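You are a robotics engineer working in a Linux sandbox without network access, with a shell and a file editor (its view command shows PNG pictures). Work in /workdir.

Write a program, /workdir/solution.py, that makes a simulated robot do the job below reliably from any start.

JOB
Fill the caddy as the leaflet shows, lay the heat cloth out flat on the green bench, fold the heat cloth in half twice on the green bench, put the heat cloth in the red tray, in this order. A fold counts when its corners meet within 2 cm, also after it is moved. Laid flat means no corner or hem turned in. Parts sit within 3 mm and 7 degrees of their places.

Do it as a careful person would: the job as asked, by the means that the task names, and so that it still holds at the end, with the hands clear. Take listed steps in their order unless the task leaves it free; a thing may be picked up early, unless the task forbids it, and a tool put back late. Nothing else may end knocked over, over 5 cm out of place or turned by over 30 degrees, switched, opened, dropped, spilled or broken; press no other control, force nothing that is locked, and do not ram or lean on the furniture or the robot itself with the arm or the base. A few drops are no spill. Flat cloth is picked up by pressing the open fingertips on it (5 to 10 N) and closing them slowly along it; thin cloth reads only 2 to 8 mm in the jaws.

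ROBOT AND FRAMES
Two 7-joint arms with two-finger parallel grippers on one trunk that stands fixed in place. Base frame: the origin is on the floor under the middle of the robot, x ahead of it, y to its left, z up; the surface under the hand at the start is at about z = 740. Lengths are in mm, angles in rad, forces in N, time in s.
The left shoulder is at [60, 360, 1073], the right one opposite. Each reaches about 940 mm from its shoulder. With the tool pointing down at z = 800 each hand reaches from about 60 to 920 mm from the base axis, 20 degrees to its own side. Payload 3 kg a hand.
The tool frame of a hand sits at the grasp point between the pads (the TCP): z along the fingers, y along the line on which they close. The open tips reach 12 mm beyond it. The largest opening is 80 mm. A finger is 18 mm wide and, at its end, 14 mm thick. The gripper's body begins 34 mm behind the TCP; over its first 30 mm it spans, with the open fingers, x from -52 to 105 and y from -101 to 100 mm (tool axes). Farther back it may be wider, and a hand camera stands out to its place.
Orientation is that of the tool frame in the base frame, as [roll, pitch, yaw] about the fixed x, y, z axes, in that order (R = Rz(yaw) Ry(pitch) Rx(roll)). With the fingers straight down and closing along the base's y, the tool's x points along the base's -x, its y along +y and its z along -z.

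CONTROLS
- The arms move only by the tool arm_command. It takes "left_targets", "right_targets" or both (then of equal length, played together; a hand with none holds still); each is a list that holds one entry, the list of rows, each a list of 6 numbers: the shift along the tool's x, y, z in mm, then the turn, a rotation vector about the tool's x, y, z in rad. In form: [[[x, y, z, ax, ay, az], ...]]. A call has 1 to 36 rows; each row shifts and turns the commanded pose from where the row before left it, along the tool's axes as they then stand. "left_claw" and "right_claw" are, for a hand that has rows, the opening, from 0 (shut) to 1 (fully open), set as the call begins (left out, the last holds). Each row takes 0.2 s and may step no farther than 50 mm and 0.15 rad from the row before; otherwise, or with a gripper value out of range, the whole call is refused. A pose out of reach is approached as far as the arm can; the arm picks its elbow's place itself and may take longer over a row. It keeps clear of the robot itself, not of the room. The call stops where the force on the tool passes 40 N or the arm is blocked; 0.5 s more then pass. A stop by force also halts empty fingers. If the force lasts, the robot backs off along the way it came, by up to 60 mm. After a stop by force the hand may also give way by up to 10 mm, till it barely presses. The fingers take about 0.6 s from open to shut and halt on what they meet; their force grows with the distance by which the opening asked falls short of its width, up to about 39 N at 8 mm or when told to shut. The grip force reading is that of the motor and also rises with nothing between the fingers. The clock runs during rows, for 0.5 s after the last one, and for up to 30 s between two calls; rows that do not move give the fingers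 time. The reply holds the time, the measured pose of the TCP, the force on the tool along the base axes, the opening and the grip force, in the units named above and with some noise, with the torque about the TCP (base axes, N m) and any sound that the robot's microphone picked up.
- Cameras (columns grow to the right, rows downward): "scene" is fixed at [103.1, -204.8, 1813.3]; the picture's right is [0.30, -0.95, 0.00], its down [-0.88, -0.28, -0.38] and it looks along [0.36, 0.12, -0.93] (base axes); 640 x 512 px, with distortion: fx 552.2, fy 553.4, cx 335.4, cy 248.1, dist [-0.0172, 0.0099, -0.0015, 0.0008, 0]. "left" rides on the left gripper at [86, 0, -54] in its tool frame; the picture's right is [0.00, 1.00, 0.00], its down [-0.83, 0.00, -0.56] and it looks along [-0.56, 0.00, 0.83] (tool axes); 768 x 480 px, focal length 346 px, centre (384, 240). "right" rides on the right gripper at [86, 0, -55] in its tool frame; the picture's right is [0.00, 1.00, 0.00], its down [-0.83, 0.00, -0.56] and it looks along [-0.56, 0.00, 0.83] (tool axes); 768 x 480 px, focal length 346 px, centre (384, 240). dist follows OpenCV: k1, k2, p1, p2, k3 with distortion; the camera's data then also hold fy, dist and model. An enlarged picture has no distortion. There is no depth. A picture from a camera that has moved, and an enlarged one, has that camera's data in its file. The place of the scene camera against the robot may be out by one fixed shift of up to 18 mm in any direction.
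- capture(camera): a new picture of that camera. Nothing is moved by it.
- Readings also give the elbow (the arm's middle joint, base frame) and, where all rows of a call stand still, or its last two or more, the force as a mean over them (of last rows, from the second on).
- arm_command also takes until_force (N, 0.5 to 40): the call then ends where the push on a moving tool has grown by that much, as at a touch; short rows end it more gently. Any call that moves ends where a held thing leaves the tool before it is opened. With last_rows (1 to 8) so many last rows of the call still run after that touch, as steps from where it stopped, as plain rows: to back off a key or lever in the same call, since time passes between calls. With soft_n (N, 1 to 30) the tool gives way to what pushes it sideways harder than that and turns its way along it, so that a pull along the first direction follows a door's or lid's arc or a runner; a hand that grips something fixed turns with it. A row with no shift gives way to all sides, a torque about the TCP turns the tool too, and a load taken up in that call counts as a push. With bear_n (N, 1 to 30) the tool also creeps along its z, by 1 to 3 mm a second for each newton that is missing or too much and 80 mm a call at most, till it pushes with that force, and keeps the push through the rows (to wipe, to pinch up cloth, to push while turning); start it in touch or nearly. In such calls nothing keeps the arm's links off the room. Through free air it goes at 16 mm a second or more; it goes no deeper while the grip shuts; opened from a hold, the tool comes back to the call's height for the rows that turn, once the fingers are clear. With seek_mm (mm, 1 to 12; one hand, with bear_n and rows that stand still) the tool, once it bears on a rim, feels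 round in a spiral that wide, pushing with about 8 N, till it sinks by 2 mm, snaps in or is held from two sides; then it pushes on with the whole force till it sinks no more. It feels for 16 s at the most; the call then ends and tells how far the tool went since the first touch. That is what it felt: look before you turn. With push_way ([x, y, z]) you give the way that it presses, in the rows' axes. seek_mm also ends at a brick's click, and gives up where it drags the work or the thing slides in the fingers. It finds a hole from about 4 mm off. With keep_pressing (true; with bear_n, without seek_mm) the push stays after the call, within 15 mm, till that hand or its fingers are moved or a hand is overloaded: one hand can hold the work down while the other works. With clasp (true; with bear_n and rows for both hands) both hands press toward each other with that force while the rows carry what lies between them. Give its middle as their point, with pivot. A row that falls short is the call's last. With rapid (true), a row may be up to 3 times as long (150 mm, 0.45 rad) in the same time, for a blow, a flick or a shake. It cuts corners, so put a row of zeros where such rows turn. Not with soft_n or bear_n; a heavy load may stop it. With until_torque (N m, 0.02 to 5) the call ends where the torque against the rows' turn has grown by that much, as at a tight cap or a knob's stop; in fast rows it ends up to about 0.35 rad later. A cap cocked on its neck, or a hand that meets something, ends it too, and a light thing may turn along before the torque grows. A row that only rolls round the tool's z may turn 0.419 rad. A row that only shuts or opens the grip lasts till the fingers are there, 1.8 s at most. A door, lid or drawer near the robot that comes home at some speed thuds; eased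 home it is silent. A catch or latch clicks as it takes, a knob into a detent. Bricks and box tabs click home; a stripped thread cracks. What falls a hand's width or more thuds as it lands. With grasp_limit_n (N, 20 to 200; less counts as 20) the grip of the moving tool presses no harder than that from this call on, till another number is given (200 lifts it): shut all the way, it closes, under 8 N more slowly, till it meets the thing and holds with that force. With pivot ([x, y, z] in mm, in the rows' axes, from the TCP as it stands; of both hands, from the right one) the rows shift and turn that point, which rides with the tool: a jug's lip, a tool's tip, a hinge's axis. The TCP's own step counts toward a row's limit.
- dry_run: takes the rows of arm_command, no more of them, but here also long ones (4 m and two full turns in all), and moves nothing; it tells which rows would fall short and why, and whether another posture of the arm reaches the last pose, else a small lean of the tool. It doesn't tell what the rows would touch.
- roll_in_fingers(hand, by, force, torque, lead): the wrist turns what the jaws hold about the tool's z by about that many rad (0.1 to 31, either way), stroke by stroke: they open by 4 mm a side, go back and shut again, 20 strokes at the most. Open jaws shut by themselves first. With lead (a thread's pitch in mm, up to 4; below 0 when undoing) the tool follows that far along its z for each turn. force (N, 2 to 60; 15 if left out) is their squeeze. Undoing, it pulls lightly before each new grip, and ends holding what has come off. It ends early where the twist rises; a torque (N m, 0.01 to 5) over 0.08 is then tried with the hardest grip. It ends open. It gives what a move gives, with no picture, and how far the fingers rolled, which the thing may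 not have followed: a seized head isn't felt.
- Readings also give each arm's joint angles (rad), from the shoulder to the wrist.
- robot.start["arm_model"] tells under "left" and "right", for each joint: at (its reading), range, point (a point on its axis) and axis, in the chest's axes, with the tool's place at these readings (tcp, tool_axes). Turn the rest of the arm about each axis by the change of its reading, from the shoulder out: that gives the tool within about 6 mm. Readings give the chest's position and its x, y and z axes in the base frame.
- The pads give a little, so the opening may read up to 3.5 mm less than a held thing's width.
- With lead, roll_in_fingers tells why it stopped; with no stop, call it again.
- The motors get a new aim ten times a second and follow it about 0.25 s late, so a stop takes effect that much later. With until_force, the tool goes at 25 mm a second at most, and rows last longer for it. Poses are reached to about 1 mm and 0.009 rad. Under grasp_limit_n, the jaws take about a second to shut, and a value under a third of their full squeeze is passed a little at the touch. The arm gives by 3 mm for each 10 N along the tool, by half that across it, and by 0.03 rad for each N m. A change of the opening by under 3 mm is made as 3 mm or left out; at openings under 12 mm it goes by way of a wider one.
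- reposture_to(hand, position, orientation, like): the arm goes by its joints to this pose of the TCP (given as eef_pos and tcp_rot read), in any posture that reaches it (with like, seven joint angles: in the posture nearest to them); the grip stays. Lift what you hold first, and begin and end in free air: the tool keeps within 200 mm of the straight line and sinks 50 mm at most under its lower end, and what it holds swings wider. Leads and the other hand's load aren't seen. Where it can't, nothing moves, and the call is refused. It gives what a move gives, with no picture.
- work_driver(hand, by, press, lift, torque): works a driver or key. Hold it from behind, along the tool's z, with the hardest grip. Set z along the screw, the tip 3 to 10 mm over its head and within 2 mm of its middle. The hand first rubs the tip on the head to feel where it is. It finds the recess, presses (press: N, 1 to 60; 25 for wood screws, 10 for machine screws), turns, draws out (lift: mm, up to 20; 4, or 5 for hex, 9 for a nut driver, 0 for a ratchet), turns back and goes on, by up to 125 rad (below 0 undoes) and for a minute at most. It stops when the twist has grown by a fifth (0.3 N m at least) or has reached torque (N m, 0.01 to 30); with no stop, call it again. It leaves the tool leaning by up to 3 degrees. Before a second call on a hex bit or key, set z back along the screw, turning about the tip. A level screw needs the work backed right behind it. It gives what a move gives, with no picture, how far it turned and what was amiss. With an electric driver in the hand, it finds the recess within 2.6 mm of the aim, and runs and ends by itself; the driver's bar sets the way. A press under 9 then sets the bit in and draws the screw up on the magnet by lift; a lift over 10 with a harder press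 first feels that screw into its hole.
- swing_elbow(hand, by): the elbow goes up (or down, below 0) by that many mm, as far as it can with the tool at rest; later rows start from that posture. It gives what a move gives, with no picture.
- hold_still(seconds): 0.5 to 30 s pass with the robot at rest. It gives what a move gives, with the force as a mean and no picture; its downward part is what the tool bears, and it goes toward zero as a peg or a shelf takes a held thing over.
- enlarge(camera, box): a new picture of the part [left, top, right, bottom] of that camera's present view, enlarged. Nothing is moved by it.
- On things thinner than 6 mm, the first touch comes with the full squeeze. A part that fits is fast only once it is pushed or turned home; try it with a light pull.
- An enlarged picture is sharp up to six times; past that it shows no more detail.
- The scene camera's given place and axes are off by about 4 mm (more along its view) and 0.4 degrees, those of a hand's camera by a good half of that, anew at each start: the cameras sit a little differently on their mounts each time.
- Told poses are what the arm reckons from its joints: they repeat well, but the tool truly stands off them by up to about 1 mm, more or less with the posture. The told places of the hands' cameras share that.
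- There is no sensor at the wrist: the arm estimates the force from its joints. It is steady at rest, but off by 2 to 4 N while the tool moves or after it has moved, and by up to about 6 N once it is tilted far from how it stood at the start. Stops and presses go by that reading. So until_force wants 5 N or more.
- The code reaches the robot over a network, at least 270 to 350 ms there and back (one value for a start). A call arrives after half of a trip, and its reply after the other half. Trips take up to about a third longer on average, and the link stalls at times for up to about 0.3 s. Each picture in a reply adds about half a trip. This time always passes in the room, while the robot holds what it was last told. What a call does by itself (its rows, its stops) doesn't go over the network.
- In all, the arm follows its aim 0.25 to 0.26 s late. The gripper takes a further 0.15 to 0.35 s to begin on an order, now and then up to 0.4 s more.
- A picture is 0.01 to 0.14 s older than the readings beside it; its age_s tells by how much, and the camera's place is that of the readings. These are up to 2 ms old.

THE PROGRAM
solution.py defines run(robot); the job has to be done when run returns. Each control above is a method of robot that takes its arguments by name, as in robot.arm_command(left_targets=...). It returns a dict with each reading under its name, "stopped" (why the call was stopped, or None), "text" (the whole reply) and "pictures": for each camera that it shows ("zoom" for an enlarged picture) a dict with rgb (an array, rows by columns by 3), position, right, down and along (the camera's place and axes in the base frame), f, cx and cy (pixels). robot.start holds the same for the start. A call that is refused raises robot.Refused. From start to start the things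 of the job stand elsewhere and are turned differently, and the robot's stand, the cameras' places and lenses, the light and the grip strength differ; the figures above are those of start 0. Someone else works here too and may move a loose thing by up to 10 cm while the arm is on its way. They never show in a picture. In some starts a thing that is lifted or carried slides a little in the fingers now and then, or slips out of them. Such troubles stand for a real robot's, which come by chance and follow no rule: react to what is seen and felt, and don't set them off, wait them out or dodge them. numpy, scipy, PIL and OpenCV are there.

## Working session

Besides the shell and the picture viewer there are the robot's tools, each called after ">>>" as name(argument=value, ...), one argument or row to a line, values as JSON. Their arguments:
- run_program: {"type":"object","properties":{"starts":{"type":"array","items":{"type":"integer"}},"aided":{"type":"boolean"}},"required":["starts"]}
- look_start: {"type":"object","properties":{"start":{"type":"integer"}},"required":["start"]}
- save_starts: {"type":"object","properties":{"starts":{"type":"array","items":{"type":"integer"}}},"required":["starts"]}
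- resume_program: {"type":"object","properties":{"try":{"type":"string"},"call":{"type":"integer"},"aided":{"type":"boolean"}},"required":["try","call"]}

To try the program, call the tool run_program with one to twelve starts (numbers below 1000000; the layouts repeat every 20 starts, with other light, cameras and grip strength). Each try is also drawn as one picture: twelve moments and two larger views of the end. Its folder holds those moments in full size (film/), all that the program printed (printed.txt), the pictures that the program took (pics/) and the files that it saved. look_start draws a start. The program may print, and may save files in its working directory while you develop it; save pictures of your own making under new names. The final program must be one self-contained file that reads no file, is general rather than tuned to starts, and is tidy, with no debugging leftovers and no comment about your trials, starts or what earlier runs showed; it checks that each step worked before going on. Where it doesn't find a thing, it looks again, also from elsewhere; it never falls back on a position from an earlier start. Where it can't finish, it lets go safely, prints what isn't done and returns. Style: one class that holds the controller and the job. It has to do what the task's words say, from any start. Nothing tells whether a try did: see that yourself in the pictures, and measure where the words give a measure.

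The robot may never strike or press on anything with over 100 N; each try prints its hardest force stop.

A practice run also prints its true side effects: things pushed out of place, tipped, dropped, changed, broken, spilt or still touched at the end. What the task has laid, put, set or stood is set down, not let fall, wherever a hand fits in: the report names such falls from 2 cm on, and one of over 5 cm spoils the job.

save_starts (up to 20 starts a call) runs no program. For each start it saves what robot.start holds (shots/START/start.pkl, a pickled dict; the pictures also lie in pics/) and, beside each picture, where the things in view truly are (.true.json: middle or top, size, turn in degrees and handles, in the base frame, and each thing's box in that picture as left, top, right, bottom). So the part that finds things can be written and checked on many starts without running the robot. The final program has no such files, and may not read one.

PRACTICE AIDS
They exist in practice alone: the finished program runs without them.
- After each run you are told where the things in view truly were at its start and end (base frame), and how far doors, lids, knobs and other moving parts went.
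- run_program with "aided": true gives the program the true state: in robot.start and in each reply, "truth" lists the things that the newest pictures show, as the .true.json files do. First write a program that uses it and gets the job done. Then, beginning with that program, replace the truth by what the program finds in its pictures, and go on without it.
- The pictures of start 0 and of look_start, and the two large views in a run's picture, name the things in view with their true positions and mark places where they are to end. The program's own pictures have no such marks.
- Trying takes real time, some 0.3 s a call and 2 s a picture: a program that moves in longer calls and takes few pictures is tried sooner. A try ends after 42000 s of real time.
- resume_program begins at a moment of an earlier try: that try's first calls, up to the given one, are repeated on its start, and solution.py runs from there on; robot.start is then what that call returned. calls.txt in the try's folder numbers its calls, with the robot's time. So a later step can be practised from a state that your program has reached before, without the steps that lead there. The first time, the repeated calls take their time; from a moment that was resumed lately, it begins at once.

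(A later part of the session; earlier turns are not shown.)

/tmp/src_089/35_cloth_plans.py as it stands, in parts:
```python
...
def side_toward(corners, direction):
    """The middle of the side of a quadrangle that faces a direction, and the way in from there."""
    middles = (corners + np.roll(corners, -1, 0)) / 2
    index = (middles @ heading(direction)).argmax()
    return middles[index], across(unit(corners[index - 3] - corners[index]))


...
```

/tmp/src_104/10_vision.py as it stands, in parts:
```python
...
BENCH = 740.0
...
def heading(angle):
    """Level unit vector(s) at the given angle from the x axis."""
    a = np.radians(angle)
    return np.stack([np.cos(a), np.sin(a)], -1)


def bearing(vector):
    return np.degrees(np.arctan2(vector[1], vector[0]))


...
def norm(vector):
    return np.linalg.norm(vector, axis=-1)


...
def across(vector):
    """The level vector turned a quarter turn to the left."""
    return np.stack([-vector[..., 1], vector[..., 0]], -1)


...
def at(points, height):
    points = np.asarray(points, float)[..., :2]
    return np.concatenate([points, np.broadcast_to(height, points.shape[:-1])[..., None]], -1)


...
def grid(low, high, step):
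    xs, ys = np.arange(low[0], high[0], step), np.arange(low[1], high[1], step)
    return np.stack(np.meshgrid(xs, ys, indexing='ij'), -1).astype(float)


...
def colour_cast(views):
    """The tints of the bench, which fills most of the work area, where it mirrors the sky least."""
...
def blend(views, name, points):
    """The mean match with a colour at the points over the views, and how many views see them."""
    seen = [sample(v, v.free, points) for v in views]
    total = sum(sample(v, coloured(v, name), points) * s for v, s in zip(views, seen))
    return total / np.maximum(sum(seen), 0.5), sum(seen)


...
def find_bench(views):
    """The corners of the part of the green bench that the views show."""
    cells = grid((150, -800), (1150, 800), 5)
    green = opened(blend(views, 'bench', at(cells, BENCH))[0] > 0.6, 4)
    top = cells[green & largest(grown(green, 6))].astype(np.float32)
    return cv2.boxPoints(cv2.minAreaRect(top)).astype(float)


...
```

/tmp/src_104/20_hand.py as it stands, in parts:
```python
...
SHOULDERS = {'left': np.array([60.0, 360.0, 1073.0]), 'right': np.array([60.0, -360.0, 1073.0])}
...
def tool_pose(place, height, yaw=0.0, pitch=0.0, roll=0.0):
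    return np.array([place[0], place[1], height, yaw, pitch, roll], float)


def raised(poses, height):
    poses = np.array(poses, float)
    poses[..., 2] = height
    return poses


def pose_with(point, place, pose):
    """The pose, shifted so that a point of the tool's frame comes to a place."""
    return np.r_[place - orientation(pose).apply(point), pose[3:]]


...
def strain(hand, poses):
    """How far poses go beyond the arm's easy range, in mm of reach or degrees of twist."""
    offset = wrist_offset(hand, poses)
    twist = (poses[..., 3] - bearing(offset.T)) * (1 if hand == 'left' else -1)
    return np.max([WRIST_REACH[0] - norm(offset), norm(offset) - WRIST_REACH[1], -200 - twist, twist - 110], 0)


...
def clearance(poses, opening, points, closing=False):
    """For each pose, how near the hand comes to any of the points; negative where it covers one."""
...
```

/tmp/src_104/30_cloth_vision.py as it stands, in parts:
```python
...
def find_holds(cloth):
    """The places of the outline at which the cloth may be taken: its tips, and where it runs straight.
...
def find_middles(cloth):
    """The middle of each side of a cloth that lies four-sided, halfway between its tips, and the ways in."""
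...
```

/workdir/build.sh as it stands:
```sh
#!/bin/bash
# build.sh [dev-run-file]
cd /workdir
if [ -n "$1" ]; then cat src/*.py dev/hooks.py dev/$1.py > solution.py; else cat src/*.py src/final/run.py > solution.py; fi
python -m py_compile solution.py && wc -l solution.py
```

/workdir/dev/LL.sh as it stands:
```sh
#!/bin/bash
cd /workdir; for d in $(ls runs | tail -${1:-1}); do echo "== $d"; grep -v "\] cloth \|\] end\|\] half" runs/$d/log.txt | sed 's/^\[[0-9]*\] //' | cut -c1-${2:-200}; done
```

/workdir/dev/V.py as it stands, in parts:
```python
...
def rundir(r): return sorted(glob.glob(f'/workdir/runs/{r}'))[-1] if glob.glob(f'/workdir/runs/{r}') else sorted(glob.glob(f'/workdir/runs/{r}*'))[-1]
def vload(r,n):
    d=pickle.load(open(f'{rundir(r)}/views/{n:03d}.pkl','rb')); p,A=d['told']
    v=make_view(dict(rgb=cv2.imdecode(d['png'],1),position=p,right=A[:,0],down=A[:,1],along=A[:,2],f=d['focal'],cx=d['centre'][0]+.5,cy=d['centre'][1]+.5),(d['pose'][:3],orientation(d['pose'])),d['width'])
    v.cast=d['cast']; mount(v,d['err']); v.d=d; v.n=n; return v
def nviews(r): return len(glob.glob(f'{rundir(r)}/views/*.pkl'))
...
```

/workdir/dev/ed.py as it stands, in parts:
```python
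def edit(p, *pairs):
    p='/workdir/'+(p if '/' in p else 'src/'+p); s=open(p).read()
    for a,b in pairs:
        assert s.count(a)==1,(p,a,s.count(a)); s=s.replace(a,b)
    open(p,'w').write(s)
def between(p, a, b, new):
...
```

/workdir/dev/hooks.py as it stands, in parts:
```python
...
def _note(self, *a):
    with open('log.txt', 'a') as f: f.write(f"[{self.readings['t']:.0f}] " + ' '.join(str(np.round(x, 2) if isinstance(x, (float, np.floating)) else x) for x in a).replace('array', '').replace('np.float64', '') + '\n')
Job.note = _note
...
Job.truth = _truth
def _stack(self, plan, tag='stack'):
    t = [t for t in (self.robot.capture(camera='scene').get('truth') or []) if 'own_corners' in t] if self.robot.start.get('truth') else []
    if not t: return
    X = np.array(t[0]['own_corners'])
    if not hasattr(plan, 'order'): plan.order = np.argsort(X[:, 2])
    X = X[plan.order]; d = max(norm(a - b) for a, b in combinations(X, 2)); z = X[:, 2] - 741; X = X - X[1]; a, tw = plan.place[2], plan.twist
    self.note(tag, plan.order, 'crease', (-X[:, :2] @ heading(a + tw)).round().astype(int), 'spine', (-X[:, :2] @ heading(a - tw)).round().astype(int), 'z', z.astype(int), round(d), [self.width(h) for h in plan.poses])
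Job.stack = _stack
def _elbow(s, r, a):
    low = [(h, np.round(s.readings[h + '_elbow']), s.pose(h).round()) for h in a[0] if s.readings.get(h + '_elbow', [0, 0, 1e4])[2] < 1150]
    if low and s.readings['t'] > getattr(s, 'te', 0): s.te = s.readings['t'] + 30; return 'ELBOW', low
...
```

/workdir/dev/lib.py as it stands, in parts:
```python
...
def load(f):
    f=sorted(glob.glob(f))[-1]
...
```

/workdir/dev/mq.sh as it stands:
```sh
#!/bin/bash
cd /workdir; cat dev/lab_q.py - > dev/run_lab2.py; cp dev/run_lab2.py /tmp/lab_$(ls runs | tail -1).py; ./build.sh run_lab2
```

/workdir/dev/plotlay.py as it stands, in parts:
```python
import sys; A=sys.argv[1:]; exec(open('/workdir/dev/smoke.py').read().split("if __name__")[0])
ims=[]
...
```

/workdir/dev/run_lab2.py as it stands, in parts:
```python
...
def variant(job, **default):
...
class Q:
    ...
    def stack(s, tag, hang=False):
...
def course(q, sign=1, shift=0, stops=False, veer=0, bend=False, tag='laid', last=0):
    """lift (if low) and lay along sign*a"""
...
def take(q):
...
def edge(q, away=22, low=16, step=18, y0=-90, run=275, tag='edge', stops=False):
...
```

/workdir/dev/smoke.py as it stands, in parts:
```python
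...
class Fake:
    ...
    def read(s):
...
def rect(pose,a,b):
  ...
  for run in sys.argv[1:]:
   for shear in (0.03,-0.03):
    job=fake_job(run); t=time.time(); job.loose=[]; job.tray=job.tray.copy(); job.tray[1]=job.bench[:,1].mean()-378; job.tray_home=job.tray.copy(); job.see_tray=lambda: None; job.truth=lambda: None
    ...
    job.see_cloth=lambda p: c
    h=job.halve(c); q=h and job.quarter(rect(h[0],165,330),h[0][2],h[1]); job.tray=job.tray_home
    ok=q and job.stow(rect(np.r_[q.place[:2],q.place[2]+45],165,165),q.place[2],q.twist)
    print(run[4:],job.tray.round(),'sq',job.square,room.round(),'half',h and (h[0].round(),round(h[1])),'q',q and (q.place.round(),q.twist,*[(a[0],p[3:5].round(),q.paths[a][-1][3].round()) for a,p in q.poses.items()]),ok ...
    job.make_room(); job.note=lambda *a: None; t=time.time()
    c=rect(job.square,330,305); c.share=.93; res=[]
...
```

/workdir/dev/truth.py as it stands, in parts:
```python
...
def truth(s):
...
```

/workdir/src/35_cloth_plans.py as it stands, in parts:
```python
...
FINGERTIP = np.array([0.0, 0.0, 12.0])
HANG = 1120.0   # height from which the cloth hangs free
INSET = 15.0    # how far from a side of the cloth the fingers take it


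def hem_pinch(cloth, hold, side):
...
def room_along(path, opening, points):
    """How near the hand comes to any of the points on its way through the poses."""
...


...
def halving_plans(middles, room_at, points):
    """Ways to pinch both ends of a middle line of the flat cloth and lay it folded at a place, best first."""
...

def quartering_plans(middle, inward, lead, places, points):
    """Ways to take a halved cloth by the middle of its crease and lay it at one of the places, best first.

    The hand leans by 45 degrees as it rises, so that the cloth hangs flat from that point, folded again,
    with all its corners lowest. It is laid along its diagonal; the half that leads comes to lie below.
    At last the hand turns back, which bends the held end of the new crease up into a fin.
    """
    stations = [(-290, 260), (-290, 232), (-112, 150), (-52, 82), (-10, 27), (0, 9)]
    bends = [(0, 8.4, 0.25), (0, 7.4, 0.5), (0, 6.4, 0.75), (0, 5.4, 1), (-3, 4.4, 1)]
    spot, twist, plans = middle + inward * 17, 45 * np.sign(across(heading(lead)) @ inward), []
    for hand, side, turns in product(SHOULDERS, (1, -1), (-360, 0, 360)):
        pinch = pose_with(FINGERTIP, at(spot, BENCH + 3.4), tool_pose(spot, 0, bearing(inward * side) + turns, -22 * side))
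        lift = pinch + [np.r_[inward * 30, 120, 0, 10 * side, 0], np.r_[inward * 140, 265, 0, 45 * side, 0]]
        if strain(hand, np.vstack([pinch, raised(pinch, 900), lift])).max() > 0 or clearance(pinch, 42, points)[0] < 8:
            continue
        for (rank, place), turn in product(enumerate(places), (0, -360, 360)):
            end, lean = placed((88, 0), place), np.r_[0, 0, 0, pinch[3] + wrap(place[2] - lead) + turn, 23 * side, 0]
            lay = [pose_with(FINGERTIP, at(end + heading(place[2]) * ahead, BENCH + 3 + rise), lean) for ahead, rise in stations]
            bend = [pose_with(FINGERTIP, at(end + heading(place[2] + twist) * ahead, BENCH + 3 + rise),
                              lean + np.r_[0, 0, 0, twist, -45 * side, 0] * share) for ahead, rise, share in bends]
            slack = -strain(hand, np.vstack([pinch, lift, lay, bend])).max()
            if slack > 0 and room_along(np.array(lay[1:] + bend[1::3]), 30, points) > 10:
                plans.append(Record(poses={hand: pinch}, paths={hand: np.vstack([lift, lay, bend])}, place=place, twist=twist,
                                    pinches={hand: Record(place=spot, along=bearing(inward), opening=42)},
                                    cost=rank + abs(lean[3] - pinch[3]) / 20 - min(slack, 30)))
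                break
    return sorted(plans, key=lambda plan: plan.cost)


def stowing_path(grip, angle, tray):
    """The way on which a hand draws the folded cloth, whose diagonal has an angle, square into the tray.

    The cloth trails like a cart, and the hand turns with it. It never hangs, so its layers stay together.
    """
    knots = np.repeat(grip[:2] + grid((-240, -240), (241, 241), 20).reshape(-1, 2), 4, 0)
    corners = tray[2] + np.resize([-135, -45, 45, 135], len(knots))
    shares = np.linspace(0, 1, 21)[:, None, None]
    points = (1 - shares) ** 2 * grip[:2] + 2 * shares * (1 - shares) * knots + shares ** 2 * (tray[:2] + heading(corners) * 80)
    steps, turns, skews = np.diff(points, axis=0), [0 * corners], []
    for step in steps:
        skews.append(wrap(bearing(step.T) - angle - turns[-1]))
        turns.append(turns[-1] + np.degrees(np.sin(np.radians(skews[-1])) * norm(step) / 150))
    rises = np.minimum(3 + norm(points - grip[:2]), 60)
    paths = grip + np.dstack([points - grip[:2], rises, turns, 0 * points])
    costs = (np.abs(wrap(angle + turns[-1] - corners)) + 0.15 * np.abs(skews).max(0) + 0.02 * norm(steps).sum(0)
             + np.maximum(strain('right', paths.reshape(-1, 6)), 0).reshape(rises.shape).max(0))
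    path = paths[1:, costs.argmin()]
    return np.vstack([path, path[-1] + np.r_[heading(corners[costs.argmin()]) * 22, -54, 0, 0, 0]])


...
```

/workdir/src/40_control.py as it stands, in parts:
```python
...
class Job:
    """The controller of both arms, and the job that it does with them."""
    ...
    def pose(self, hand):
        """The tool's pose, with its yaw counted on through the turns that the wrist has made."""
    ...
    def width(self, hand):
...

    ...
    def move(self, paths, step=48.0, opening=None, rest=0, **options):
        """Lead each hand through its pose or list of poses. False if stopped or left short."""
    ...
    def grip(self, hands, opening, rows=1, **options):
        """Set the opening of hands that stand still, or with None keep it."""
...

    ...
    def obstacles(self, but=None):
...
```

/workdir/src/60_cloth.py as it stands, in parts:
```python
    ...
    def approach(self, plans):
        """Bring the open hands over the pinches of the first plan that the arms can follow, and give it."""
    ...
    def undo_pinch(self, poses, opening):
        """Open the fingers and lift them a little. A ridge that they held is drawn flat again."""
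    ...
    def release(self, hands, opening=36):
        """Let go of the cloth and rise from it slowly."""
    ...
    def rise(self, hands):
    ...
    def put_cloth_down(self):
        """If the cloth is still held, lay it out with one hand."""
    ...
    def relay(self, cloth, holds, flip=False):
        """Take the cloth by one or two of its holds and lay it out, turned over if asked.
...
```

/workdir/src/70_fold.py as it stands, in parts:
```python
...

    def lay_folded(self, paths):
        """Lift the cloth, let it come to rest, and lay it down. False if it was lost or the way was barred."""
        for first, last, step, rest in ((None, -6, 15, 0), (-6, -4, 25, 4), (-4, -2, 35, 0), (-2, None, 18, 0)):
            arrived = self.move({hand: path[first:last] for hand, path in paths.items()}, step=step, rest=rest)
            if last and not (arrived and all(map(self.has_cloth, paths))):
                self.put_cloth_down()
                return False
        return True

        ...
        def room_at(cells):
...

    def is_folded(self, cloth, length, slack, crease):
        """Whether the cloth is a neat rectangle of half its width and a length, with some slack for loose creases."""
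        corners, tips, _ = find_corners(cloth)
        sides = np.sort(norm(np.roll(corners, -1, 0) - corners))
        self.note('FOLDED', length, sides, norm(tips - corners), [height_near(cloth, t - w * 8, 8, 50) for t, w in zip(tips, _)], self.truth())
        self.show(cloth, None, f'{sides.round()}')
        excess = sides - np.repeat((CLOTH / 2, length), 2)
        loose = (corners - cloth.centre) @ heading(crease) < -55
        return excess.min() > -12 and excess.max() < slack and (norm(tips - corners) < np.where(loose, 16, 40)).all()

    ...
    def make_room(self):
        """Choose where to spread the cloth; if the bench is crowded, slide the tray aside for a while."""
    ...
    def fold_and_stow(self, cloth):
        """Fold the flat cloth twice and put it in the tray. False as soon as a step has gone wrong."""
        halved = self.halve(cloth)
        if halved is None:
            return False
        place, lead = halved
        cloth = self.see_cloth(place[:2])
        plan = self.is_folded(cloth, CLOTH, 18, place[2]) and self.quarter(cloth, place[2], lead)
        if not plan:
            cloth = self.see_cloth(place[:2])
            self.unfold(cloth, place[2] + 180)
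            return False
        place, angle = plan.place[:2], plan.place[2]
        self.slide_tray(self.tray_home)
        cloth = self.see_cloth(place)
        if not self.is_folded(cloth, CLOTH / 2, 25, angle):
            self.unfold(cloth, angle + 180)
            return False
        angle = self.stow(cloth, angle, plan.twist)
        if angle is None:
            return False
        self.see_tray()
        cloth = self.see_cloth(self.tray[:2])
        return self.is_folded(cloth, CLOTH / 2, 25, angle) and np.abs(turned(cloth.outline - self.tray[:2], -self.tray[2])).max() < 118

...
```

```bash
cd /workdir && dev/LL.sh 1 | head -50
```

```text
== 108_start156
strain [-144. -144. -146. -127. -110.]
hang     [-11   0   6  -6] [7 0 1 6] [52 49 44 49] - 3.3
low      [-156    0   -3  -59] [-66   0  48  83] [   0 -157 -189 -174] - 3.3
edge     [-176    0  -30  -75] [-129    0   42   55] [0 0 0 0] 225 3.3
strain [-144. -144. -146. -127. -110.]
hang     [-34   0 -13 -28] [ 3  0 17 24] [70 48 45 51] - 3.3
low      [-34   0 -13 -21] [17  0 16 18] [-174 -186 -188 -184] - 3.3
edge     [ -6   0 -13 -19] [-4  0 15 15] [0 1 3 7] 25 3.3
hang     [-11   0  -7 -16] [ 5  0  8 11] [20 16 15 20] - 3.3
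laid+1   [-14   0  -6 -14] [-6  0  9 14] [0 0 2 3] 20 3.3
strain [-144. -144. -146. -127. -110.]
hang     [-11   0  -6 -15] [4 0 4 8] [50 45 46 50] - 3.3
low      [-9  0  3 -7] [5 0 0 4] [-183 -186 -188 -184] - 3.3
edge     [-1  0  5 -6] [-5  0 -1  8] [ 4  9 12  7] 15 3.3
strain [-144. -144. -146. -132. -110.]
hang     [-5  0  4 -7] [ 2  0 -4  3] [50 48 48 51] - 3.3
low      [-14   0   1 -11] [11  0  1  8] [-155 -157 -158 -155] - 3.3
edge     [-25   0  -1 -20] [16  0  3 16] [ 0  5 11 12] 30 3.3
strain [-144. -144. -146. -127. -110.]
hang     [-21   0   0 -11] [19  0  1  8] [50 49 48 51] - 3.3
low      [-16   0   0 -12] [11  0  0  8] [-183 -187 -187 -184] - 3.3
edge     [ -7   0   3 -21] [ 0  0  3 23] [0 6 7 4] 31 3.3
```

```bash
cd /workdir && cat > dev/variants.txt <<'E'
seq='ne'
seq='Ee'
seq='ne'
seq='Ee'
E
dev/mq.sh <<'E'
SRC='104'
def exp(job, q):
    v = variant(job); take(q)
    for c in v.seq + 'ne':
        if c == 'n': course(q)
        else: edge(q, away=60 if c == 'E' else 32)
E
```

```text
2309 solution.py
```

>>> resume_program(
  try="104_start156",
  call=229,
  aided=true,
)

```text
start 156: the program ran to its end; ended at 594 s after 37 calls; force stops 0; side effects: kit tray was pushed out of place; heat cloth is still touched; picture: runs/109_start156/film.png
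truly, at the start (base frame, mm): wooden caddy middle [520.0, 327.0, 757.0], turned -82.0 degrees; green stringer tube middle [617.0, 415.0, 797.0], turned -101.0 degrees; red stringer tube middle [622.0, 293.0, 797.0], turned -71.0 degrees; blue stringer tube middle [617.0, 201.0, 797.0], turned -62.0 degrees; black stringer tube middle [615.0, 124.0, 797.0], turned -69.0 degrees; short candle middle [412.0, 465.0, 779.0], turned -113.0 degrees; short candle middle [356.0, 261.0, 779.0], turned -127.0 degrees; candle block middle [559.0, 172.0, 765.0], turned -37.0 degrees; glue bottle middle [445.0, 543.0, 784.0], turned 109.0 degrees; heat cloth middle [537.0, -25.0, 759.0], its own corners [[526.0, 71.0, 747.0], [455.0, -52.0, 741.0], [498.0, -168.0, 741.0], [672.0, 14.0, 741.0]], 30% lying open; green bench top [670.0, -7.0, 740.0], turned 90.0 degrees; leaflet middle [829.0, 302.0, 873.0], turned -99.0 degrees; red tray middle [540.0, -385.0, 755.0], turned -90.0 degrees
truly, at the end (base frame, mm): wooden caddy middle [519.0, 330.0, 757.0], turned -83.0 degrees; green stringer tube middle [554.0, 271.0, 805.0], turned -105.0 degrees; red stringer tube middle [539.0, 396.0, 805.0], turned -74.0 degrees; blue stringer tube middle [549.0, 313.0, 805.0], turned -65.0 degrees; black stringer tube middle [544.0, 354.0, 805.0], turned -71.0 degrees; short candle middle [489.0, 346.0, 787.0], turned -151.0 degrees; short candle middle [484.0, 387.0, 787.0], turned -130.0 degrees; candle block middle [493.0, 308.0, 773.0], turned -83.0 degrees; glue bottle middle [498.0, 268.0, 792.0], turned 107.0 degrees; heat cloth middle [509.0, -98.0, 746.0], its own corners [[397.0, -112.0, 743.0], [398.0, -104.0, 743.0], [405.0, -90.0, 746.0], [397.0, -92.0, 746.0]], 24%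 lying open; green bench top [670.0, -7.0, 740.0], turned 90.0 degrees; kit tray top [541.0, -472.0, 744.0], turned -90.0 degrees; red tray middle [541.0, -472.0, 755.0], turned -90.0 degrees; leaflet middle [829.0, 302.0, 873.0], turned -99.0 degrees
```

>>> resume_program(
  try="104_start156",
  call=229,
  aided=true,
)

```text
start 156: the program ran to its end; ended at 598 s after 38 calls; force stops 0; side effects: kit tray was pushed out of place; heat cloth is still touched; picture: runs/110_start156/film.png
truly, at the start (base frame, mm): wooden caddy middle [520.0, 327.0, 757.0], turned -82.0 degrees; green stringer tube middle [617.0, 415.0, 797.0], turned -101.0 degrees; red stringer tube middle [622.0, 293.0, 797.0], turned -71.0 degrees; blue stringer tube middle [617.0, 201.0, 797.0], turned -62.0 degrees; black stringer tube middle [615.0, 124.0, 797.0], turned -69.0 degrees; short candle middle [412.0, 465.0, 779.0], turned -113.0 degrees; short candle middle [356.0, 261.0, 779.0], turned -127.0 degrees; candle block middle [559.0, 172.0, 765.0], turned -37.0 degrees; glue bottle middle [445.0, 543.0, 784.0], turned 109.0 degrees; heat cloth middle [537.0, -25.0, 759.0], its own corners [[526.0, 71.0, 747.0], [455.0, -52.0, 741.0], [498.0, -168.0, 741.0], [672.0, 14.0, 741.0]], 30% lying open; green bench top [670.0, -7.0, 740.0], turned 90.0 degrees; leaflet middle [829.0, 302.0, 873.0], turned -99.0 degrees; red tray middle [540.0, -385.0, 755.0], turned -90.0 degrees
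truly, at the end (base frame, mm): wooden caddy middle [519.0, 330.0, 757.0], turned -83.0 degrees; green stringer tube middle [554.0, 271.0, 805.0], turned -105.0 degrees; red stringer tube middle [539.0, 396.0, 805.0], turned -74.0 degrees; blue stringer tube middle [549.0, 313.0, 805.0], turned -65.0 degrees; black stringer tube middle [544.0, 354.0, 805.0], turned -71.0 degrees; short candle middle [489.0, 346.0, 787.0], turned -151.0 degrees; short candle middle [484.0, 387.0, 787.0], turned -130.0 degrees; candle block middle [493.0, 308.0, 773.0], turned -83.0 degrees; glue bottle middle [498.0, 268.0, 792.0], turned 107.0 degrees; heat cloth middle [509.0, -98.0, 746.0], its own corners [[398.0, -117.0, 752.0], [400.0, -97.0, 759.0], [408.0, -95.0, 741.0], [399.0, -100.0, 759.0]], 25% lying open; green bench top [670.0, -7.0, 740.0], turned 90.0 degrees; kit tray top [541.0, -472.0, 744.0], turned -90.0 degrees; red tray middle [541.0, -472.0, 755.0], turned -90.0 degrees; leaflet middle [829.0, 302.0, 873.0], turned -99.0 degrees
```

>>> resume_program(
  try="104_start159",
  call=290,
  aided=true,
)

```text
start 159: the program ran to its end; ended at 776 s after 37 calls; force stops 0; side effects: heat cloth is still touched; picture: runs/111_start159/film.png
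truly, at the start (base frame, mm): wooden caddy middle [578.0, 426.0, 757.0], turned 76.0 degrees; green stringer tube middle [776.0, 330.0, 797.0], turned -57.0 degrees; red stringer tube middle [631.0, 206.0, 797.0], turned -79.0 degrees; blue stringer tube middle [681.0, 282.0, 797.0], turned -117.0 degrees; black stringer tube middle [722.0, 161.0, 797.0], turned -107.0 degrees; short candle middle [415.0, 391.0, 779.0], turned -85.0 degrees; short candle middle [462.0, 390.0, 779.0], turned -52.0 degrees; candle block middle [571.0, 244.0, 765.0], turned -140.0 degrees; glue bottle middle [776.0, 179.0, 784.0], turned 174.0 degrees; heat cloth middle [570.0, -36.0, 760.0], its own corners [[539.0, 56.0, 749.0], [489.0, -58.0, 742.0], [560.0, -187.0, 741.0], [682.0, 15.0, 741.0]], 32% lying open; green bench top [720.0, -7.0, 740.0], turned 90.0 degrees; kit tray top [590.0, -385.0, 744.0], turned -90.0 degrees; red tray middle [590.0, -385.0, 755.0], turned -90.0 degrees
truly, at the end (base frame, mm): wooden caddy middle [577.0, 423.0, 757.0], turned 75.0 degrees; green stringer tube middle [565.0, 491.0, 805.0], turned -57.0 degrees; red stringer tube middle [535.0, 369.0, 805.0], turned -79.0 degrees; blue stringer tube middle [555.0, 451.0, 805.0], turned -117.0 degrees; black stringer tube middle [544.0, 410.0, 805.0], turned -106.0 degrees; short candle middle [588.0, 358.0, 787.0], turned -83.0 degrees; short candle middle [599.0, 398.0, 787.0], turned 88.0 degrees; candle block middle [608.0, 435.0, 773.0], turned -104.0 degrees; glue bottle middle [620.0, 474.0, 792.0], turned -16.0 degrees; heat cloth middle [418.0, -87.0, 741.0], its own corners [[348.0, -92.0, 684.0], [330.0, -79.0, 699.0], [327.0, -85.0, 702.0], [345.0, -99.0, 681.0]], 24% lying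 open; green bench top [720.0, -7.0, 740.0], turned 90.0 degrees; red tray middle [590.0, -385.0, 755.0], turned -90.0 degrees
```

>>> resume_program(
  try="104_start159",
  call=290,
  aided=true,
)

```text
start 159: the program ran to its end; ended at 776 s after 38 calls; force stops 0; side effects: heat cloth is still touched; picture: runs/112_start159/film.png
truly, at the start (base frame, mm): wooden caddy middle [578.0, 426.0, 757.0], turned 76.0 degrees; green stringer tube middle [776.0, 330.0, 797.0], turned -57.0 degrees; red stringer tube middle [631.0, 206.0, 797.0], turned -79.0 degrees; blue stringer tube middle [681.0, 282.0, 797.0], turned -117.0 degrees; black stringer tube middle [722.0, 161.0, 797.0], turned -107.0 degrees; short candle middle [415.0, 391.0, 779.0], turned -85.0 degrees; short candle middle [462.0, 390.0, 779.0], turned -52.0 degrees; candle block middle [571.0, 244.0, 765.0], turned -140.0 degrees; glue bottle middle [776.0, 179.0, 784.0], turned 174.0 degrees; heat cloth middle [570.0, -36.0, 760.0], its own corners [[539.0, 56.0, 749.0], [489.0, -58.0, 742.0], [560.0, -187.0, 741.0], [682.0, 15.0, 741.0]], 32% lying open; green bench top [720.0, -7.0, 740.0], turned 90.0 degrees; kit tray top [590.0, -385.0, 744.0], turned -90.0 degrees; red tray middle [590.0, -385.0, 755.0], turned -90.0 degrees
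truly, at the end (base frame, mm): wooden caddy middle [577.0, 423.0, 757.0], turned 75.0 degrees; green stringer tube middle [565.0, 491.0, 805.0], turned -57.0 degrees; red stringer tube middle [535.0, 369.0, 805.0], turned -79.0 degrees; blue stringer tube middle [555.0, 451.0, 805.0], turned -117.0 degrees; black stringer tube middle [544.0, 410.0, 805.0], turned -106.0 degrees; short candle middle [588.0, 358.0, 787.0], turned -83.0 degrees; short candle middle [599.0, 398.0, 787.0], turned 88.0 degrees; candle block middle [608.0, 435.0, 773.0], turned -104.0 degrees; glue bottle middle [620.0, 474.0, 792.0], turned -16.0 degrees; heat cloth middle [548.0, -93.0, 744.0], its own corners [[435.0, -98.0, 743.0], [436.0, -99.0, 750.0], [435.0, -103.0, 753.0], [434.0, -100.0, 741.0]], 25% lying open; green bench top [720.0, -7.0, 740.0], turned 90.0 degrees; kit tray top [590.0, -385.0, 744.0], turned -90.0 degrees; red tray middle [590.0, -385.0, 755.0], turned -90.0 degrees; leaflet middle [925.0, 229.0, 873.0], turned -91.0 degrees
```

```bash
cd /workdir && dev/LL.sh 4 | grep -v "strain\|^low"
```

```text
== 109_start156
VARIANT seq='ne'
hang     [-12   0   5  -8] [6 0 1 8] [23 19 15 19] - 3.6
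laid+1   [-15   0   9  -3] [5 0 0 7] [0 0 0 1] 25 3.6
hang     [-13   0   2  -9] [11  0  2  6] [48 47 44 49] - 3.3
edge     [-16   0   4  -2] [4 0 1 4] [ 1 10 11 13] 22 3.3
hang     [-17   0   2  -7] [14  0 -3  1] [17 15 16 19] - 3.3
laid+1   [-25   0   4 -13] [10  0 -3  9] [0 0 1 3] 32 3.6
hang     [-18   0   0  -8] [12  0 -1  1] [49 45 46 50] - 3.3
edge     [-15   0   6  -8] [ 5  0 -5  9] [5 2 2 5] 24 3.3
== 110_start156
VARIANT seq='Ee'
hang     [-11   0   7  -6] [ 6  0 -1  4] [52 48 44 49] - 3.3
edge     [-13   0   7   1] [-2  0 -1  1] [ 0 14 16 19] 26 3.3
hang     [-10   0   1  -8] [-7  0 -3  1] [57 45 46 50] - 3.3
edge     [-11   0   7   2] [ 2  0 -1  1] [ 0 16 15 17] 23 3.3
hang     [-8  0  4 -4] [-11   0  -6  -2] [27 14 15 18] - 3.3
laid+1   [-22   0   7  -4] [-21   0  -6   3] [1 1 1 4] 32 3.3
hang     [-12   0   6  -4] [-11   0  -9  -4] [60 44 46 50] - 3.3
edge     [-7  0 16  3] [ -4   0 -13  -1] [ 0 18 11 18] 27 3.3
== 111_start159
VARIANT seq='ne'
hang     [-18   0  -5 -10] [11  0  1  3] [21 16 19 21] - 3.4
laid+1   [-31   0  -1  -4] [2 0 3 5] [ 1  0  6 10] 31 3.4
hang     [-15   0  -5  -7] [ 8  0 -4 -3] [51 46 52 53] - 3.4
edge     [-7  0  0 -2] [ 7  0 -3  1] [ 2  2  8 11] 14 3.0
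hang     [-17   0  -5 -12] [10  0 -8 -3] [13  8 17 18] - 3.0
laid+1   [-23   0   2  -6] [11  0 -8  2] [ 2  0  5 10] 32 3.0
hang     [-22   0  -5 -13] [12  0 -9 -4] [46 39 49 51] - 3.0
move (['right hand out of reach, approached as far as the arm can: row 12 (row 12: joint 6, 7 at its end (1 is at the shoulder); short by 10.0 mm and 0.017 rad)'], [('right', ([508., -94., 767.,  90.,
edge     [-4  0 21 19] [6 0 3 9] [-59 -56 -42 -39] 30 2.7
== 112_start159
VARIANT seq='Ee'
hang     [-17   0  -6 -11] [10  0  1  4] [50 45 48 50] - 3.4
move ('ELBOW', [('right', ([ 215.,  -81., 1145.]), ([639., -94., 765.,  90., -23.,   0.]))])
edge     [-2  0  1  0] [ 2  0 -3  0] [ 1  2  8 10] 9 3.0
hang     [-13   0   0  -7] [11  0 -7 -1] [45 43 48 49] - 3.0
edge     [-3  0 -1 -3] [3 0 0 3] [ 1  2  8 12] 11 3.0
hang     [-23   0  -3 -14] [18  0 -3  6] [16 13 17 19] - 3.0
move ('ELBOW', [('right', ([ 150.,  -48., 1111.]), ([ 673., -126.,  836.,   15.,  -23.,    0.]))])
laid+1   [-18   0   3  -5] [38  0 27 35] [ 4  0 12 22] 42 3.0
hang     [-23   0  -7 -18] [21  0  4 13] [49 48 50 51] - 2.7
edge     [-1  0 -1 -4] [2 0 0 4] [ 0  2  9 12] 12 2.7
```

```bash
cd /workdir; grep -n "def find_bench" -A22 src/10_vision.py; grep -n "^def blend" -A16 src/10_vision.py; grep -n "^def box\|^def gap\|^def placed\|^def turned" -A7 src/10_vision.py; cat runs/107_start172/log.txt | tail -12 | cut -c1-260
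```

```text
490:def find_bench(views):
491-    """The corners of the part of the green bench that the views show."""
492-    cells = grid((150, -800), (1150, 800), 5)
493-    green = opened(blend(views, 'bench', at(cells, BENCH))[0] > 0.6, 4)
494-    top = cells[green & largest(grown(green, 6))].astype(np.float32)
495-    return cv2.boxPoints(cv2.minAreaRect(top)).astype(float)
496-
497-
498-def heap(views, cells):
499-    """The cells that the cloth covers: its colour, over more room than any part takes."""
500-    step = cells[1, 0, 0] - cells[0, 0, 0]
501-    return grown(opened(blend(views, 'cloth', at(cells, BENCH + 10))[0] > 0.5, 24 / step), 12 / step)
204:def blend(views, name, points):
205-    """The mean match with a colour at the points over the views, and how many views see them."""
206-    seen = [sample(v, v.free, points) for v in views]
207-    total = sum(sample(v, coloured(v, name), points) * s for v, s in zip(views, seen))
208-    return total / np.maximum(sum(seen), 0.5), sum(seen)
209-
210-
211-def grown(mask, radius):
212-    """A mask grown by a radius in cells, or shrunk where that is negative."""
213-    if radius < 0:
214-        return ~grown(~mask, -radius)
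215-    return cv2.distanceTransform(np.uint8(~mask), cv2.DIST_L2, cv2.DIST_MASK_PRECISE) <= radius
216-
217-
218-def opened(mask, radius):
219-    return grown(grown(mask, -radius), radius)
220-
85:def turned(points, angle):
86-    points = np.asarray(points, float)
87-    cos, sin = heading(angle)
88-    return points * cos + across(points) * sin
89-
90-
91:def placed(points, pose):
92-    """Points of a thing's own frame in the base frame, for its pose (x, y, angle)."""
93-    return turned(points, pose[2]) + np.asarray(pose[:2])
94-
95-
96-def at(points, height):
97-    points = np.asarray(points, float)[..., :2]
98-    return np.concatenate([points, np.broadcast_to(height, points.shape[:-1])[..., None]], -1)
--
111:def box(pose, low, high):
112-    """The corners of a rectangle that is given in a pose's own frame."""
113-    return placed([low, (high[0], low[1]), high, (low[0], high[1])], pose)
114-
115-
116:def gap(corners, points):
117-    """How far points lie outside a convex polygon, by its sides; negative inside."""
118-    normals = unit(across(np.roll(corners, -1, 0) - corners))
119-    normals *= np.sign(((corners - corners.mean(0)) * normals).sum(1))[:, None]
120-    return (points[..., :2] @ normals.T - (corners * normals).sum(1)).max(-1)
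121-
122-
123-def grid(low, high, step):
[218] caddy [-0.19  0.03 -0.04] 0.67
[224] depth 761.5 [2.7 4.  3.3] 25.5
[233] fit glue [505.99 158.3   -0.  ] 0.62
[240] move (['stopped in row 5 (left hand): the held thing left the tool; the commanded pose is now the measured one'], [('left', ([506., 159., 889., -50.,  10.,   0.]), ([524., 258., 948., -50.,  10.,  -0.]))])
[269] lying glue [515.74 191.54  75.08] 0.62
[269] righting namespace(pick=([ 519.73,  206.52,  757.  , -104.92,   30.  ,    0.  ]), foot=([519.73, 206.52, 740.  ]), upright=False, pitch=30, cost=(-9.620821120258608))
[290] lying glue [414.41  91.3  124.9 ] 0.11
[296] move (['left hand out of reach, approached as far as the arm can: row 11 (row 11: the arm would meet the other arm; short by 33.0 mm and 0.052 rad)'], [('left', ([ 307., -138., 1006.,  -61.,   34.,   -0.]), ([ 206., -266., 1005.,  -77.,   34.,    0.]))])
[300] reset_posture 
[304] move (['left hand out of reach, approached as far as the arm can: row 14 (row 14: the arm would meet the other arm; short by 11.0 mm and 0.017 rad)'], [('left', ([ 257., -139., 1028.,  -61.,   27.,   -0.]), ([ 206., -266., 1005.,  -77.,   34.,    0.]))])
[308] UNFINISHED the left hand cannot get to [ 206. -266. 1005.]
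[308] end
```

```bash
cd /workdir && cat > /tmp/a.py <<'E'
exec(open('/workdir/dev/V.py').read().split("if __name__")[0])
def front_edge(views):
    cells = grid((170, -350), (480, 100), 2)
    return np.median(cells[(blend(views, 'bench', at(cells, BENCH))[0] > 0.5).argmax(0), 0, 0])
for s,bx in ((173,570),(174,670),(175,570),(176,670),(177,670),(178,620),(179,720),(180,570),(181,670),(183,570),(184,670)):
    r=f'107_start{s}'; R=[]
    for n in range(20,nviews(r)):
        d=pickle.load(open(f'{rundir(r)}/views/{n:03d}.pkl','rb'))
        if d['hand']=='right': R.append(n)
        if len(R)==6: break
    V=[vload(r,n) for n in R[4:6]]
    for v in V: v.cast=colour_cast(V)
    print(s,bx-345,front_edge(V),find_bench(V)[:,0].min().round(),V[0].d['known']['bench'][:,0].min().round())
E
python /tmp/a.py
```

```text
173 225 220.0 220.0 220.0
174 325 322.0 320.0 320.0
175 225 218.0 220.0 220.0
176 325 322.0 320.0 320.0
177 325 322.0 320.0 320.0
178 275 274.0 275.0 270.0
179 375 370.0 370.0 369.0
180 225 222.0 220.0 220.0
181 325 320.0 320.0 318.0
183 225 218.0 215.0 220.0
184 325 322.0 320.0 320.0
```

```bash
cd /workdir && python3 - <<'E'
import sys; sys.path.insert(0,'dev')
from ed import *
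between('35_cloth_plans.py','def quartering_plans','def stowing_path','''def drawing_tracks(front, tray, room_at):
    """Tracks (x, y, rise, turn) that draw a hanging cloth up over the bench's front edge, best first.

    They go on across the bench, and turn right till the cloth that trails behind points at the tray.
    """
    start, skew, radius, tracks = max(front - 60, (front + STAND) / 2), -55, 183, []
    for rank, (lane, turn) in enumerate(((400, 70), (380, 70), (360, 65), (345, 65), (330, 60), (315, 55), (300, 50))):
        lane, turns = tray[1] + lane, np.linspace(0, -turn, 8)
        arc = (front + 325, lane) + radius * across(heading(skew + turns) - heading(skew))
        track = np.vstack([[(start, lane, 265, 0), (start, lane, 31, 0), (start + 15, lane, 16, 0)],
                           np.column_stack([arc, 16 + 0 * turns, turns]), np.r_[arc[-1] + heading(-turn) * 12, 12, -turn]])
        room = room_at(grid((front + 40, lane), (front + 260, lane + 125), 20)).min()
        tracks.append((rank + max(10 - room, 0), track))
    return sorted(tracks, key=lambda each: each[0])


def quartering_plans(middle, inward, tracks, points):
    """Ways to take a halved cloth by the middle of its crease and lead it along one of the tracks, best first.

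    The hand leans by 45 degrees as it rises, so that the cloth hangs flat from that point, folded again,
    with all its corners lowest. Drawn over an edge, its layers stay taut and do not shift on each other.
    At last the hand turns back, which bends the held end of the new crease up into a fin.
    """
    bends = [(0, 11.4, 0.25), (0, 10.4, 0.5), (0, 9.4, 0.75), (0, 8.4, 1), (-3, 7.4, 1)]
    spot, plans = middle + inward * 17, []
    for hand, side, turns in product(SHOULDERS, (1, -1), (-360, 0, 360)):
        pinch = pose_with(FINGERTIP, at(spot, BENCH + 3.4), tool_pose(spot, 0, bearing(inward * side) + turns, -22 * side))
        lift = pinch + [np.r_[inward * 30, 120, 0, 10 * side, 0], np.r_[inward * 140, 265, 0, 45 * side, 0]]
        if strain(hand, np.vstack([pinch, raised(pinch, 900), lift])).max() > 0 or clearance(pinch, 42, points)[0] < 8:
            continue
        for (cost, track), yaw in product(tracks, (-270, -90, 90, 270)):
            end, angle, twist = track[-1, :2], track[-1, 3], 45 * side * np.sin(np.radians(yaw))
            lay = [pose_with(FINGERTIP, at(place, BENCH + rise), tool_pose(place, 0, yaw + turn, 23 * side))
                   for *place, rise, turn in track]
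            bend = [pose_with(FINGERTIP, at(end + heading(angle + twist) * ahead, BENCH + rise),
                              lay[-1] + np.r_[0, 0, 0, twist, -45 * side, 0] * share) for ahead, rise, share in bends]
            slack = -strain(hand, np.vstack([pinch, lift, lay, bend])).max()
            if slack > 0 and room_along(np.array(lay + bend[1::3]), 30, points) > 10:
                plans.append(Record(poses={hand: pinch}, paths={hand: np.vstack([lift, lay, bend])}, twist=twist,
                                    pinches={hand: Record(place=spot, along=bearing(inward), opening=42)},
                                    place=np.r_[end - heading(angle) * 88, angle],
                                    cost=cost + abs(yaw - pinch[3]) / 20 - min(slack, 60) / 2))
    return sorted(plans, key=lambda plan: plan.cost)


''')
edit('35_cloth_plans.py',('''INSET = 15.0    # how far from a side of the cloth the fingers take it
''','''INSET = 15.0    # how far from a side of the cloth the fingers take it
STAND = 160.0   # x of the front of the robot's own stand
'''))
between('70_fold.py','    def lay_folded','    def is_folded','''    def lay_folded(self, paths, legs):
        """Lead the held cloth along paths, in legs of (poses, step, rest). False if it was lost or the way was barred."""
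        first = 0
        for count, step, rest in legs:
            if not all(map(self.has_cloth, paths)):
                self.put_cloth_down()
                return False
            if not self.move({hand: path[first:first + count] for hand, path in paths.items()}, step=step, rest=rest):
                self.put_cloth_down()
                return False
            first += count
            self.stack(paths, first)
        return True

    def halve(self, cloth):
        """Make the first fold: lift the cloth by its middle line and lay the hanging halves down together.

        Gives the pose at which it was laid, which points at the crease. None if it failed.
        """
        hands = list(SHOULDERS)
        plan = self.approach(halving_plans(find_middles(cloth)[0], self.free_room, self.obstacles()))
        self.show(cloth, plan, 'HALVE')
        if plan is None:
            self.relay(cloth, find_holds(cloth))
            return None
        self.note('halve to', plan.place, self.mark('inner', plan.below))
        if len(self.pinch(plan.poses, dict.fromkeys(hands, 4))) < 2:
            self.undo_pinch(plan.poses, 45)
            self.rise(hands)
            return None
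        if not self.lay_folded(plan.paths, ((1, 15, 0), (2, 25, 4), (2, 35, 0), (2, 18, 0))):
            return None
        self.grip(hands, 30, rows=2)
        self.move({hand: path[7] for hand, path in plan.paths.items()}, step=5)
        self.grip(hands, 0, rows=2)
        self.move({hand: path[8:] for hand, path in plan.paths.items()}, step=3, rest=2)
        self.note('ironed', self.truth())
        self.rise(hands)
        return plan.place

    def quarter(self, cloth, crease):
        """Make the second fold, with one hand at the first crease, where a pinch takes both layers.

        It ends beside the tray's own place and points at it. Gives the plan, or None if it failed.
        """
        middle, inward = side_toward(cloth, crease)
        tracks = drawing_tracks(self.bench[:, 0].min(), self.tray_home, self.room_at)
        plan = self.approach(quartering_plans(middle, inward, tracks, self.obstacles()))
        self.show(cloth, plan, 'QUARTER')
        if plan is None:
            return None
        hand, = plan.poses
        self.note('quarter to', plan.place, hand, plan.poses[hand], plan.paths[hand][2], self.mark('lower', plan.poses[hand][3] - plan.paths[hand][2][3], plan))
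        for nearer, force in ((0, 7), (4, 9), (7, 7)):
            poses = {hand: plan.poses[hand] - np.r_[inward * nearer, 0, 0, 0, 0]}
            if self.pinch(poses, {hand: 10}, force) and 2.8 < self.width(hand) < 6.5:
                break
            self.undo_pinch(poses, 42)
        else:
            self.rise([hand])
            return None
        if not self.lay_folded(plan.paths, ((2, 15, 0), (1, 25, 6), (1, 20, 0), (2, 18, 0), (8, 14, 0), (5, 4, 3))):
            return None
        self.release([hand], 18)
        self.note('quartered', self.truth())
        return plan

''')
edit('70_fold.py',('''        halved = self.halve(cloth)
        if halved is None:
            return False
        place, lead = halved
''','''        place = self.halve(cloth)
        if place is None:
            return False
'''),('self.quarter(cloth, place[2], lead)','self.quarter(cloth, place[2])'))
between('dev/hooks.py','def _stack','def _elbow','''def _c4(self):
    t = [t for t in (self.robot.capture(camera='scene').get('truth') or []) if 'own_corners' in t] if self.robot.start.get('truth') else []
    return np.array(t[0]['own_corners']) if t else None
def _mark(self, name, direction, plan=None):
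    X = _c4(self); self.qplan = plan
    if X is not None: setattr(self, name, set(np.argsort(X[:, :2] @ heading(direction))[2:].tolist())); return getattr(self, name)
Job.mark = _mark
def _stack(self, paths, n):
    plan = getattr(self, 'qplan', None)
    if plan is None or n not in (3, 6, 14, 19): return
    X = _c4(self)
    if X is None: return
    I, B, A = self.inner, self.lower, {0, 1, 2, 3}
    try: order = [list(s)[0] for s in ((A - I) & B, I & B, I - B, A - I - B)]
    except IndexError: order = [0, 1, 2, 3]
    h, = paths; X = X[order]; d = max(norm(a - b) for a, b in combinations(X, 2)); z = X[:, 2] - 741; tip = X[:, 0] - self.pose(h)[0]; X = X - X[1]
    a, tw = plan.place[2] * (n > 6), plan.twist
    if n == 3: X[:, 0] = X[:, 2]
    self.note('stack', {3: 'hang', 6: 'drawn', 14: 'arc', 19: 'bent'}[n], (-X[:, :2] @ heading(a + tw)).round().astype(int), (-X[:, :2] @ heading(a - tw)).round().astype(int), z.astype(int), round(d), self.width(h), tip.round() if n == 3 else '')
Job.stack = _stack
''')
edit('dev/smoke.py',("h=job.halve(c); q=h and job.quarter(rect(h[0],165,330),h[0][2],h[1])","h=job.halve(c); q=job.quarter(rect(h,165,330),h[2])"),("h and (h[0].round(),round(h[1]))","h.round()"),("q.paths[a][-1][3].round()","q.paths[a][2].round(),round(q.cost)"),("for shear in (0.03,-0.03):","for shear in (0.03,):"),("    job.make_room(); job.note","    if os.environ.get('Q'): continue\n    job.make_room(); job.note"))
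E
Q=1 timeout 550 python dev/smoke.py 107_start{173,174,175,176,177,178,179,180,181,183,184} | sed 's/array//g; s/np.float64//g' | cut -c1-260
```

```text
2229 solution.py
start173 [ 440. -388.    0.] sq [ 490. -120.   25.] 24.0 half [ 470. -150.  204.] q (([ 521., -156.,  -65.]), (-45.0), ('r', ([204.,  22.]), ([ 190.,  -33., 1016.,   90.,  -23.,    0.]), 39)) -134.1902159899784 [ 368. -460.   91.] 5.8
start174 [ 542. -378.    0.] sq [520. -60.   0.] 35.0 half [470. -30. 178.] q (([ 621., -161.,  -65.]), (45.0), ('r', ([ -2., -22.]), ([ 260.,  -28., 1016.,   90.,   23.,    0.]), -6)) -134.5426778406309 [ 470. -450.    0.] 2.9
start175 [ 437. -333.    0.] sq [520. -90.   5.] 39.0 half [490. -70.   3.] q (([ 521., -101.,  -65.]), (-45.0), ('r', ([ 3., 22.]), ([ 190.,   22., 1016.,   90.,  -23.,    0.]), -18)) -134.85749733200996 [ 365. -405.   90.] 6.8
start176 [ 542. -380.    0.] sq [ 540. -110.    5.] 41.0 half [490. -90. 183.] q (([ 619., -119.,  -70.]), (-45.0), ('r', ([183.,  22.]), ([ 260.,   15., 1016.,   90.,  -23.,    0.]), -17)) -135.26299868032174 [ 470. -453.   90.] 4.5
start177 [ 542. -376.    0.] sq [ 550. -140.    0.] 36.0 half [ 530. -150.   -2.] q (([ 623., -166.,  -55.]), (-45.0), ('r', ([-2., 22.]), ([ 260.,  -65., 1016.,   90.,  -23.,    0.]), 6)) -135.01316889362062 [ 470. -448.   90.] 6.5
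start178 [ 488. -333.    0.] sq [510. -70.  15.] 36.0 half [510. -70. 193.] q (([ 571., -116.,  -65.]), (-45.0), ('r', ([193.,  22.]), ([ 215.,    7., 1016.,   90.,  -23.,    0.]), -9)) -134.30717668202408 [ 416. -405.   91.] 6.2
start179 [ 587. -379.    0.] sq [570. -10.   0.] 33.0 half [530. -30. 178.] q None None [ 400. -444.   20.] 2.0
start180 [ 437. -408.    0.] sq [450. -60.  10.] 39.0 half [450. -70. -80.] q (([ 519., -147.,  -70.]), (45.0), ('r', ([100., -22.]), ([ 190.,   -3., 1016.,   90.,   23.,    0.]), -30)) -134.2325908054729 [ 365. -480.    1.] 3.6
start181 [ 539. -399.    0.] sq [530. -60.   0.] 43.0 half [490. -50. 178.] q (([ 620., -181.,  -65.]), (45.0), ('r', ([ -2., -22.]), ([ 258.,  -49., 1016.,   90.,   23.,    0.]), -12)) -134.78452114115302 [ 467. -471.    0.] 2.9
start183 [ 440. -330.    0.] sq [550. -10.   0.] 36.0 half [490. -10.  -2.] q (([519., -89., -70.]), (45.0), ('r', ([178., -22.]), ([ 190.,   54., 1016.,   90.,   23.,    0.]), -21)) -135.16659891275816 [ 368. -403.   -0.] 3.7
start184 [ 539. -383.    0.] sq [ 570. -110.   20.] 35.0 half [ 550. -130.   -0.] q (([ 621., -166.,  -65.]), (-45.0), ('r', ([-0., 22.]), ([ 260.,  -43., 1016.,   90.,  -23.,    0.]), -8)) -135.38591955229114 [ 467. -455.   90.] 7.3
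```

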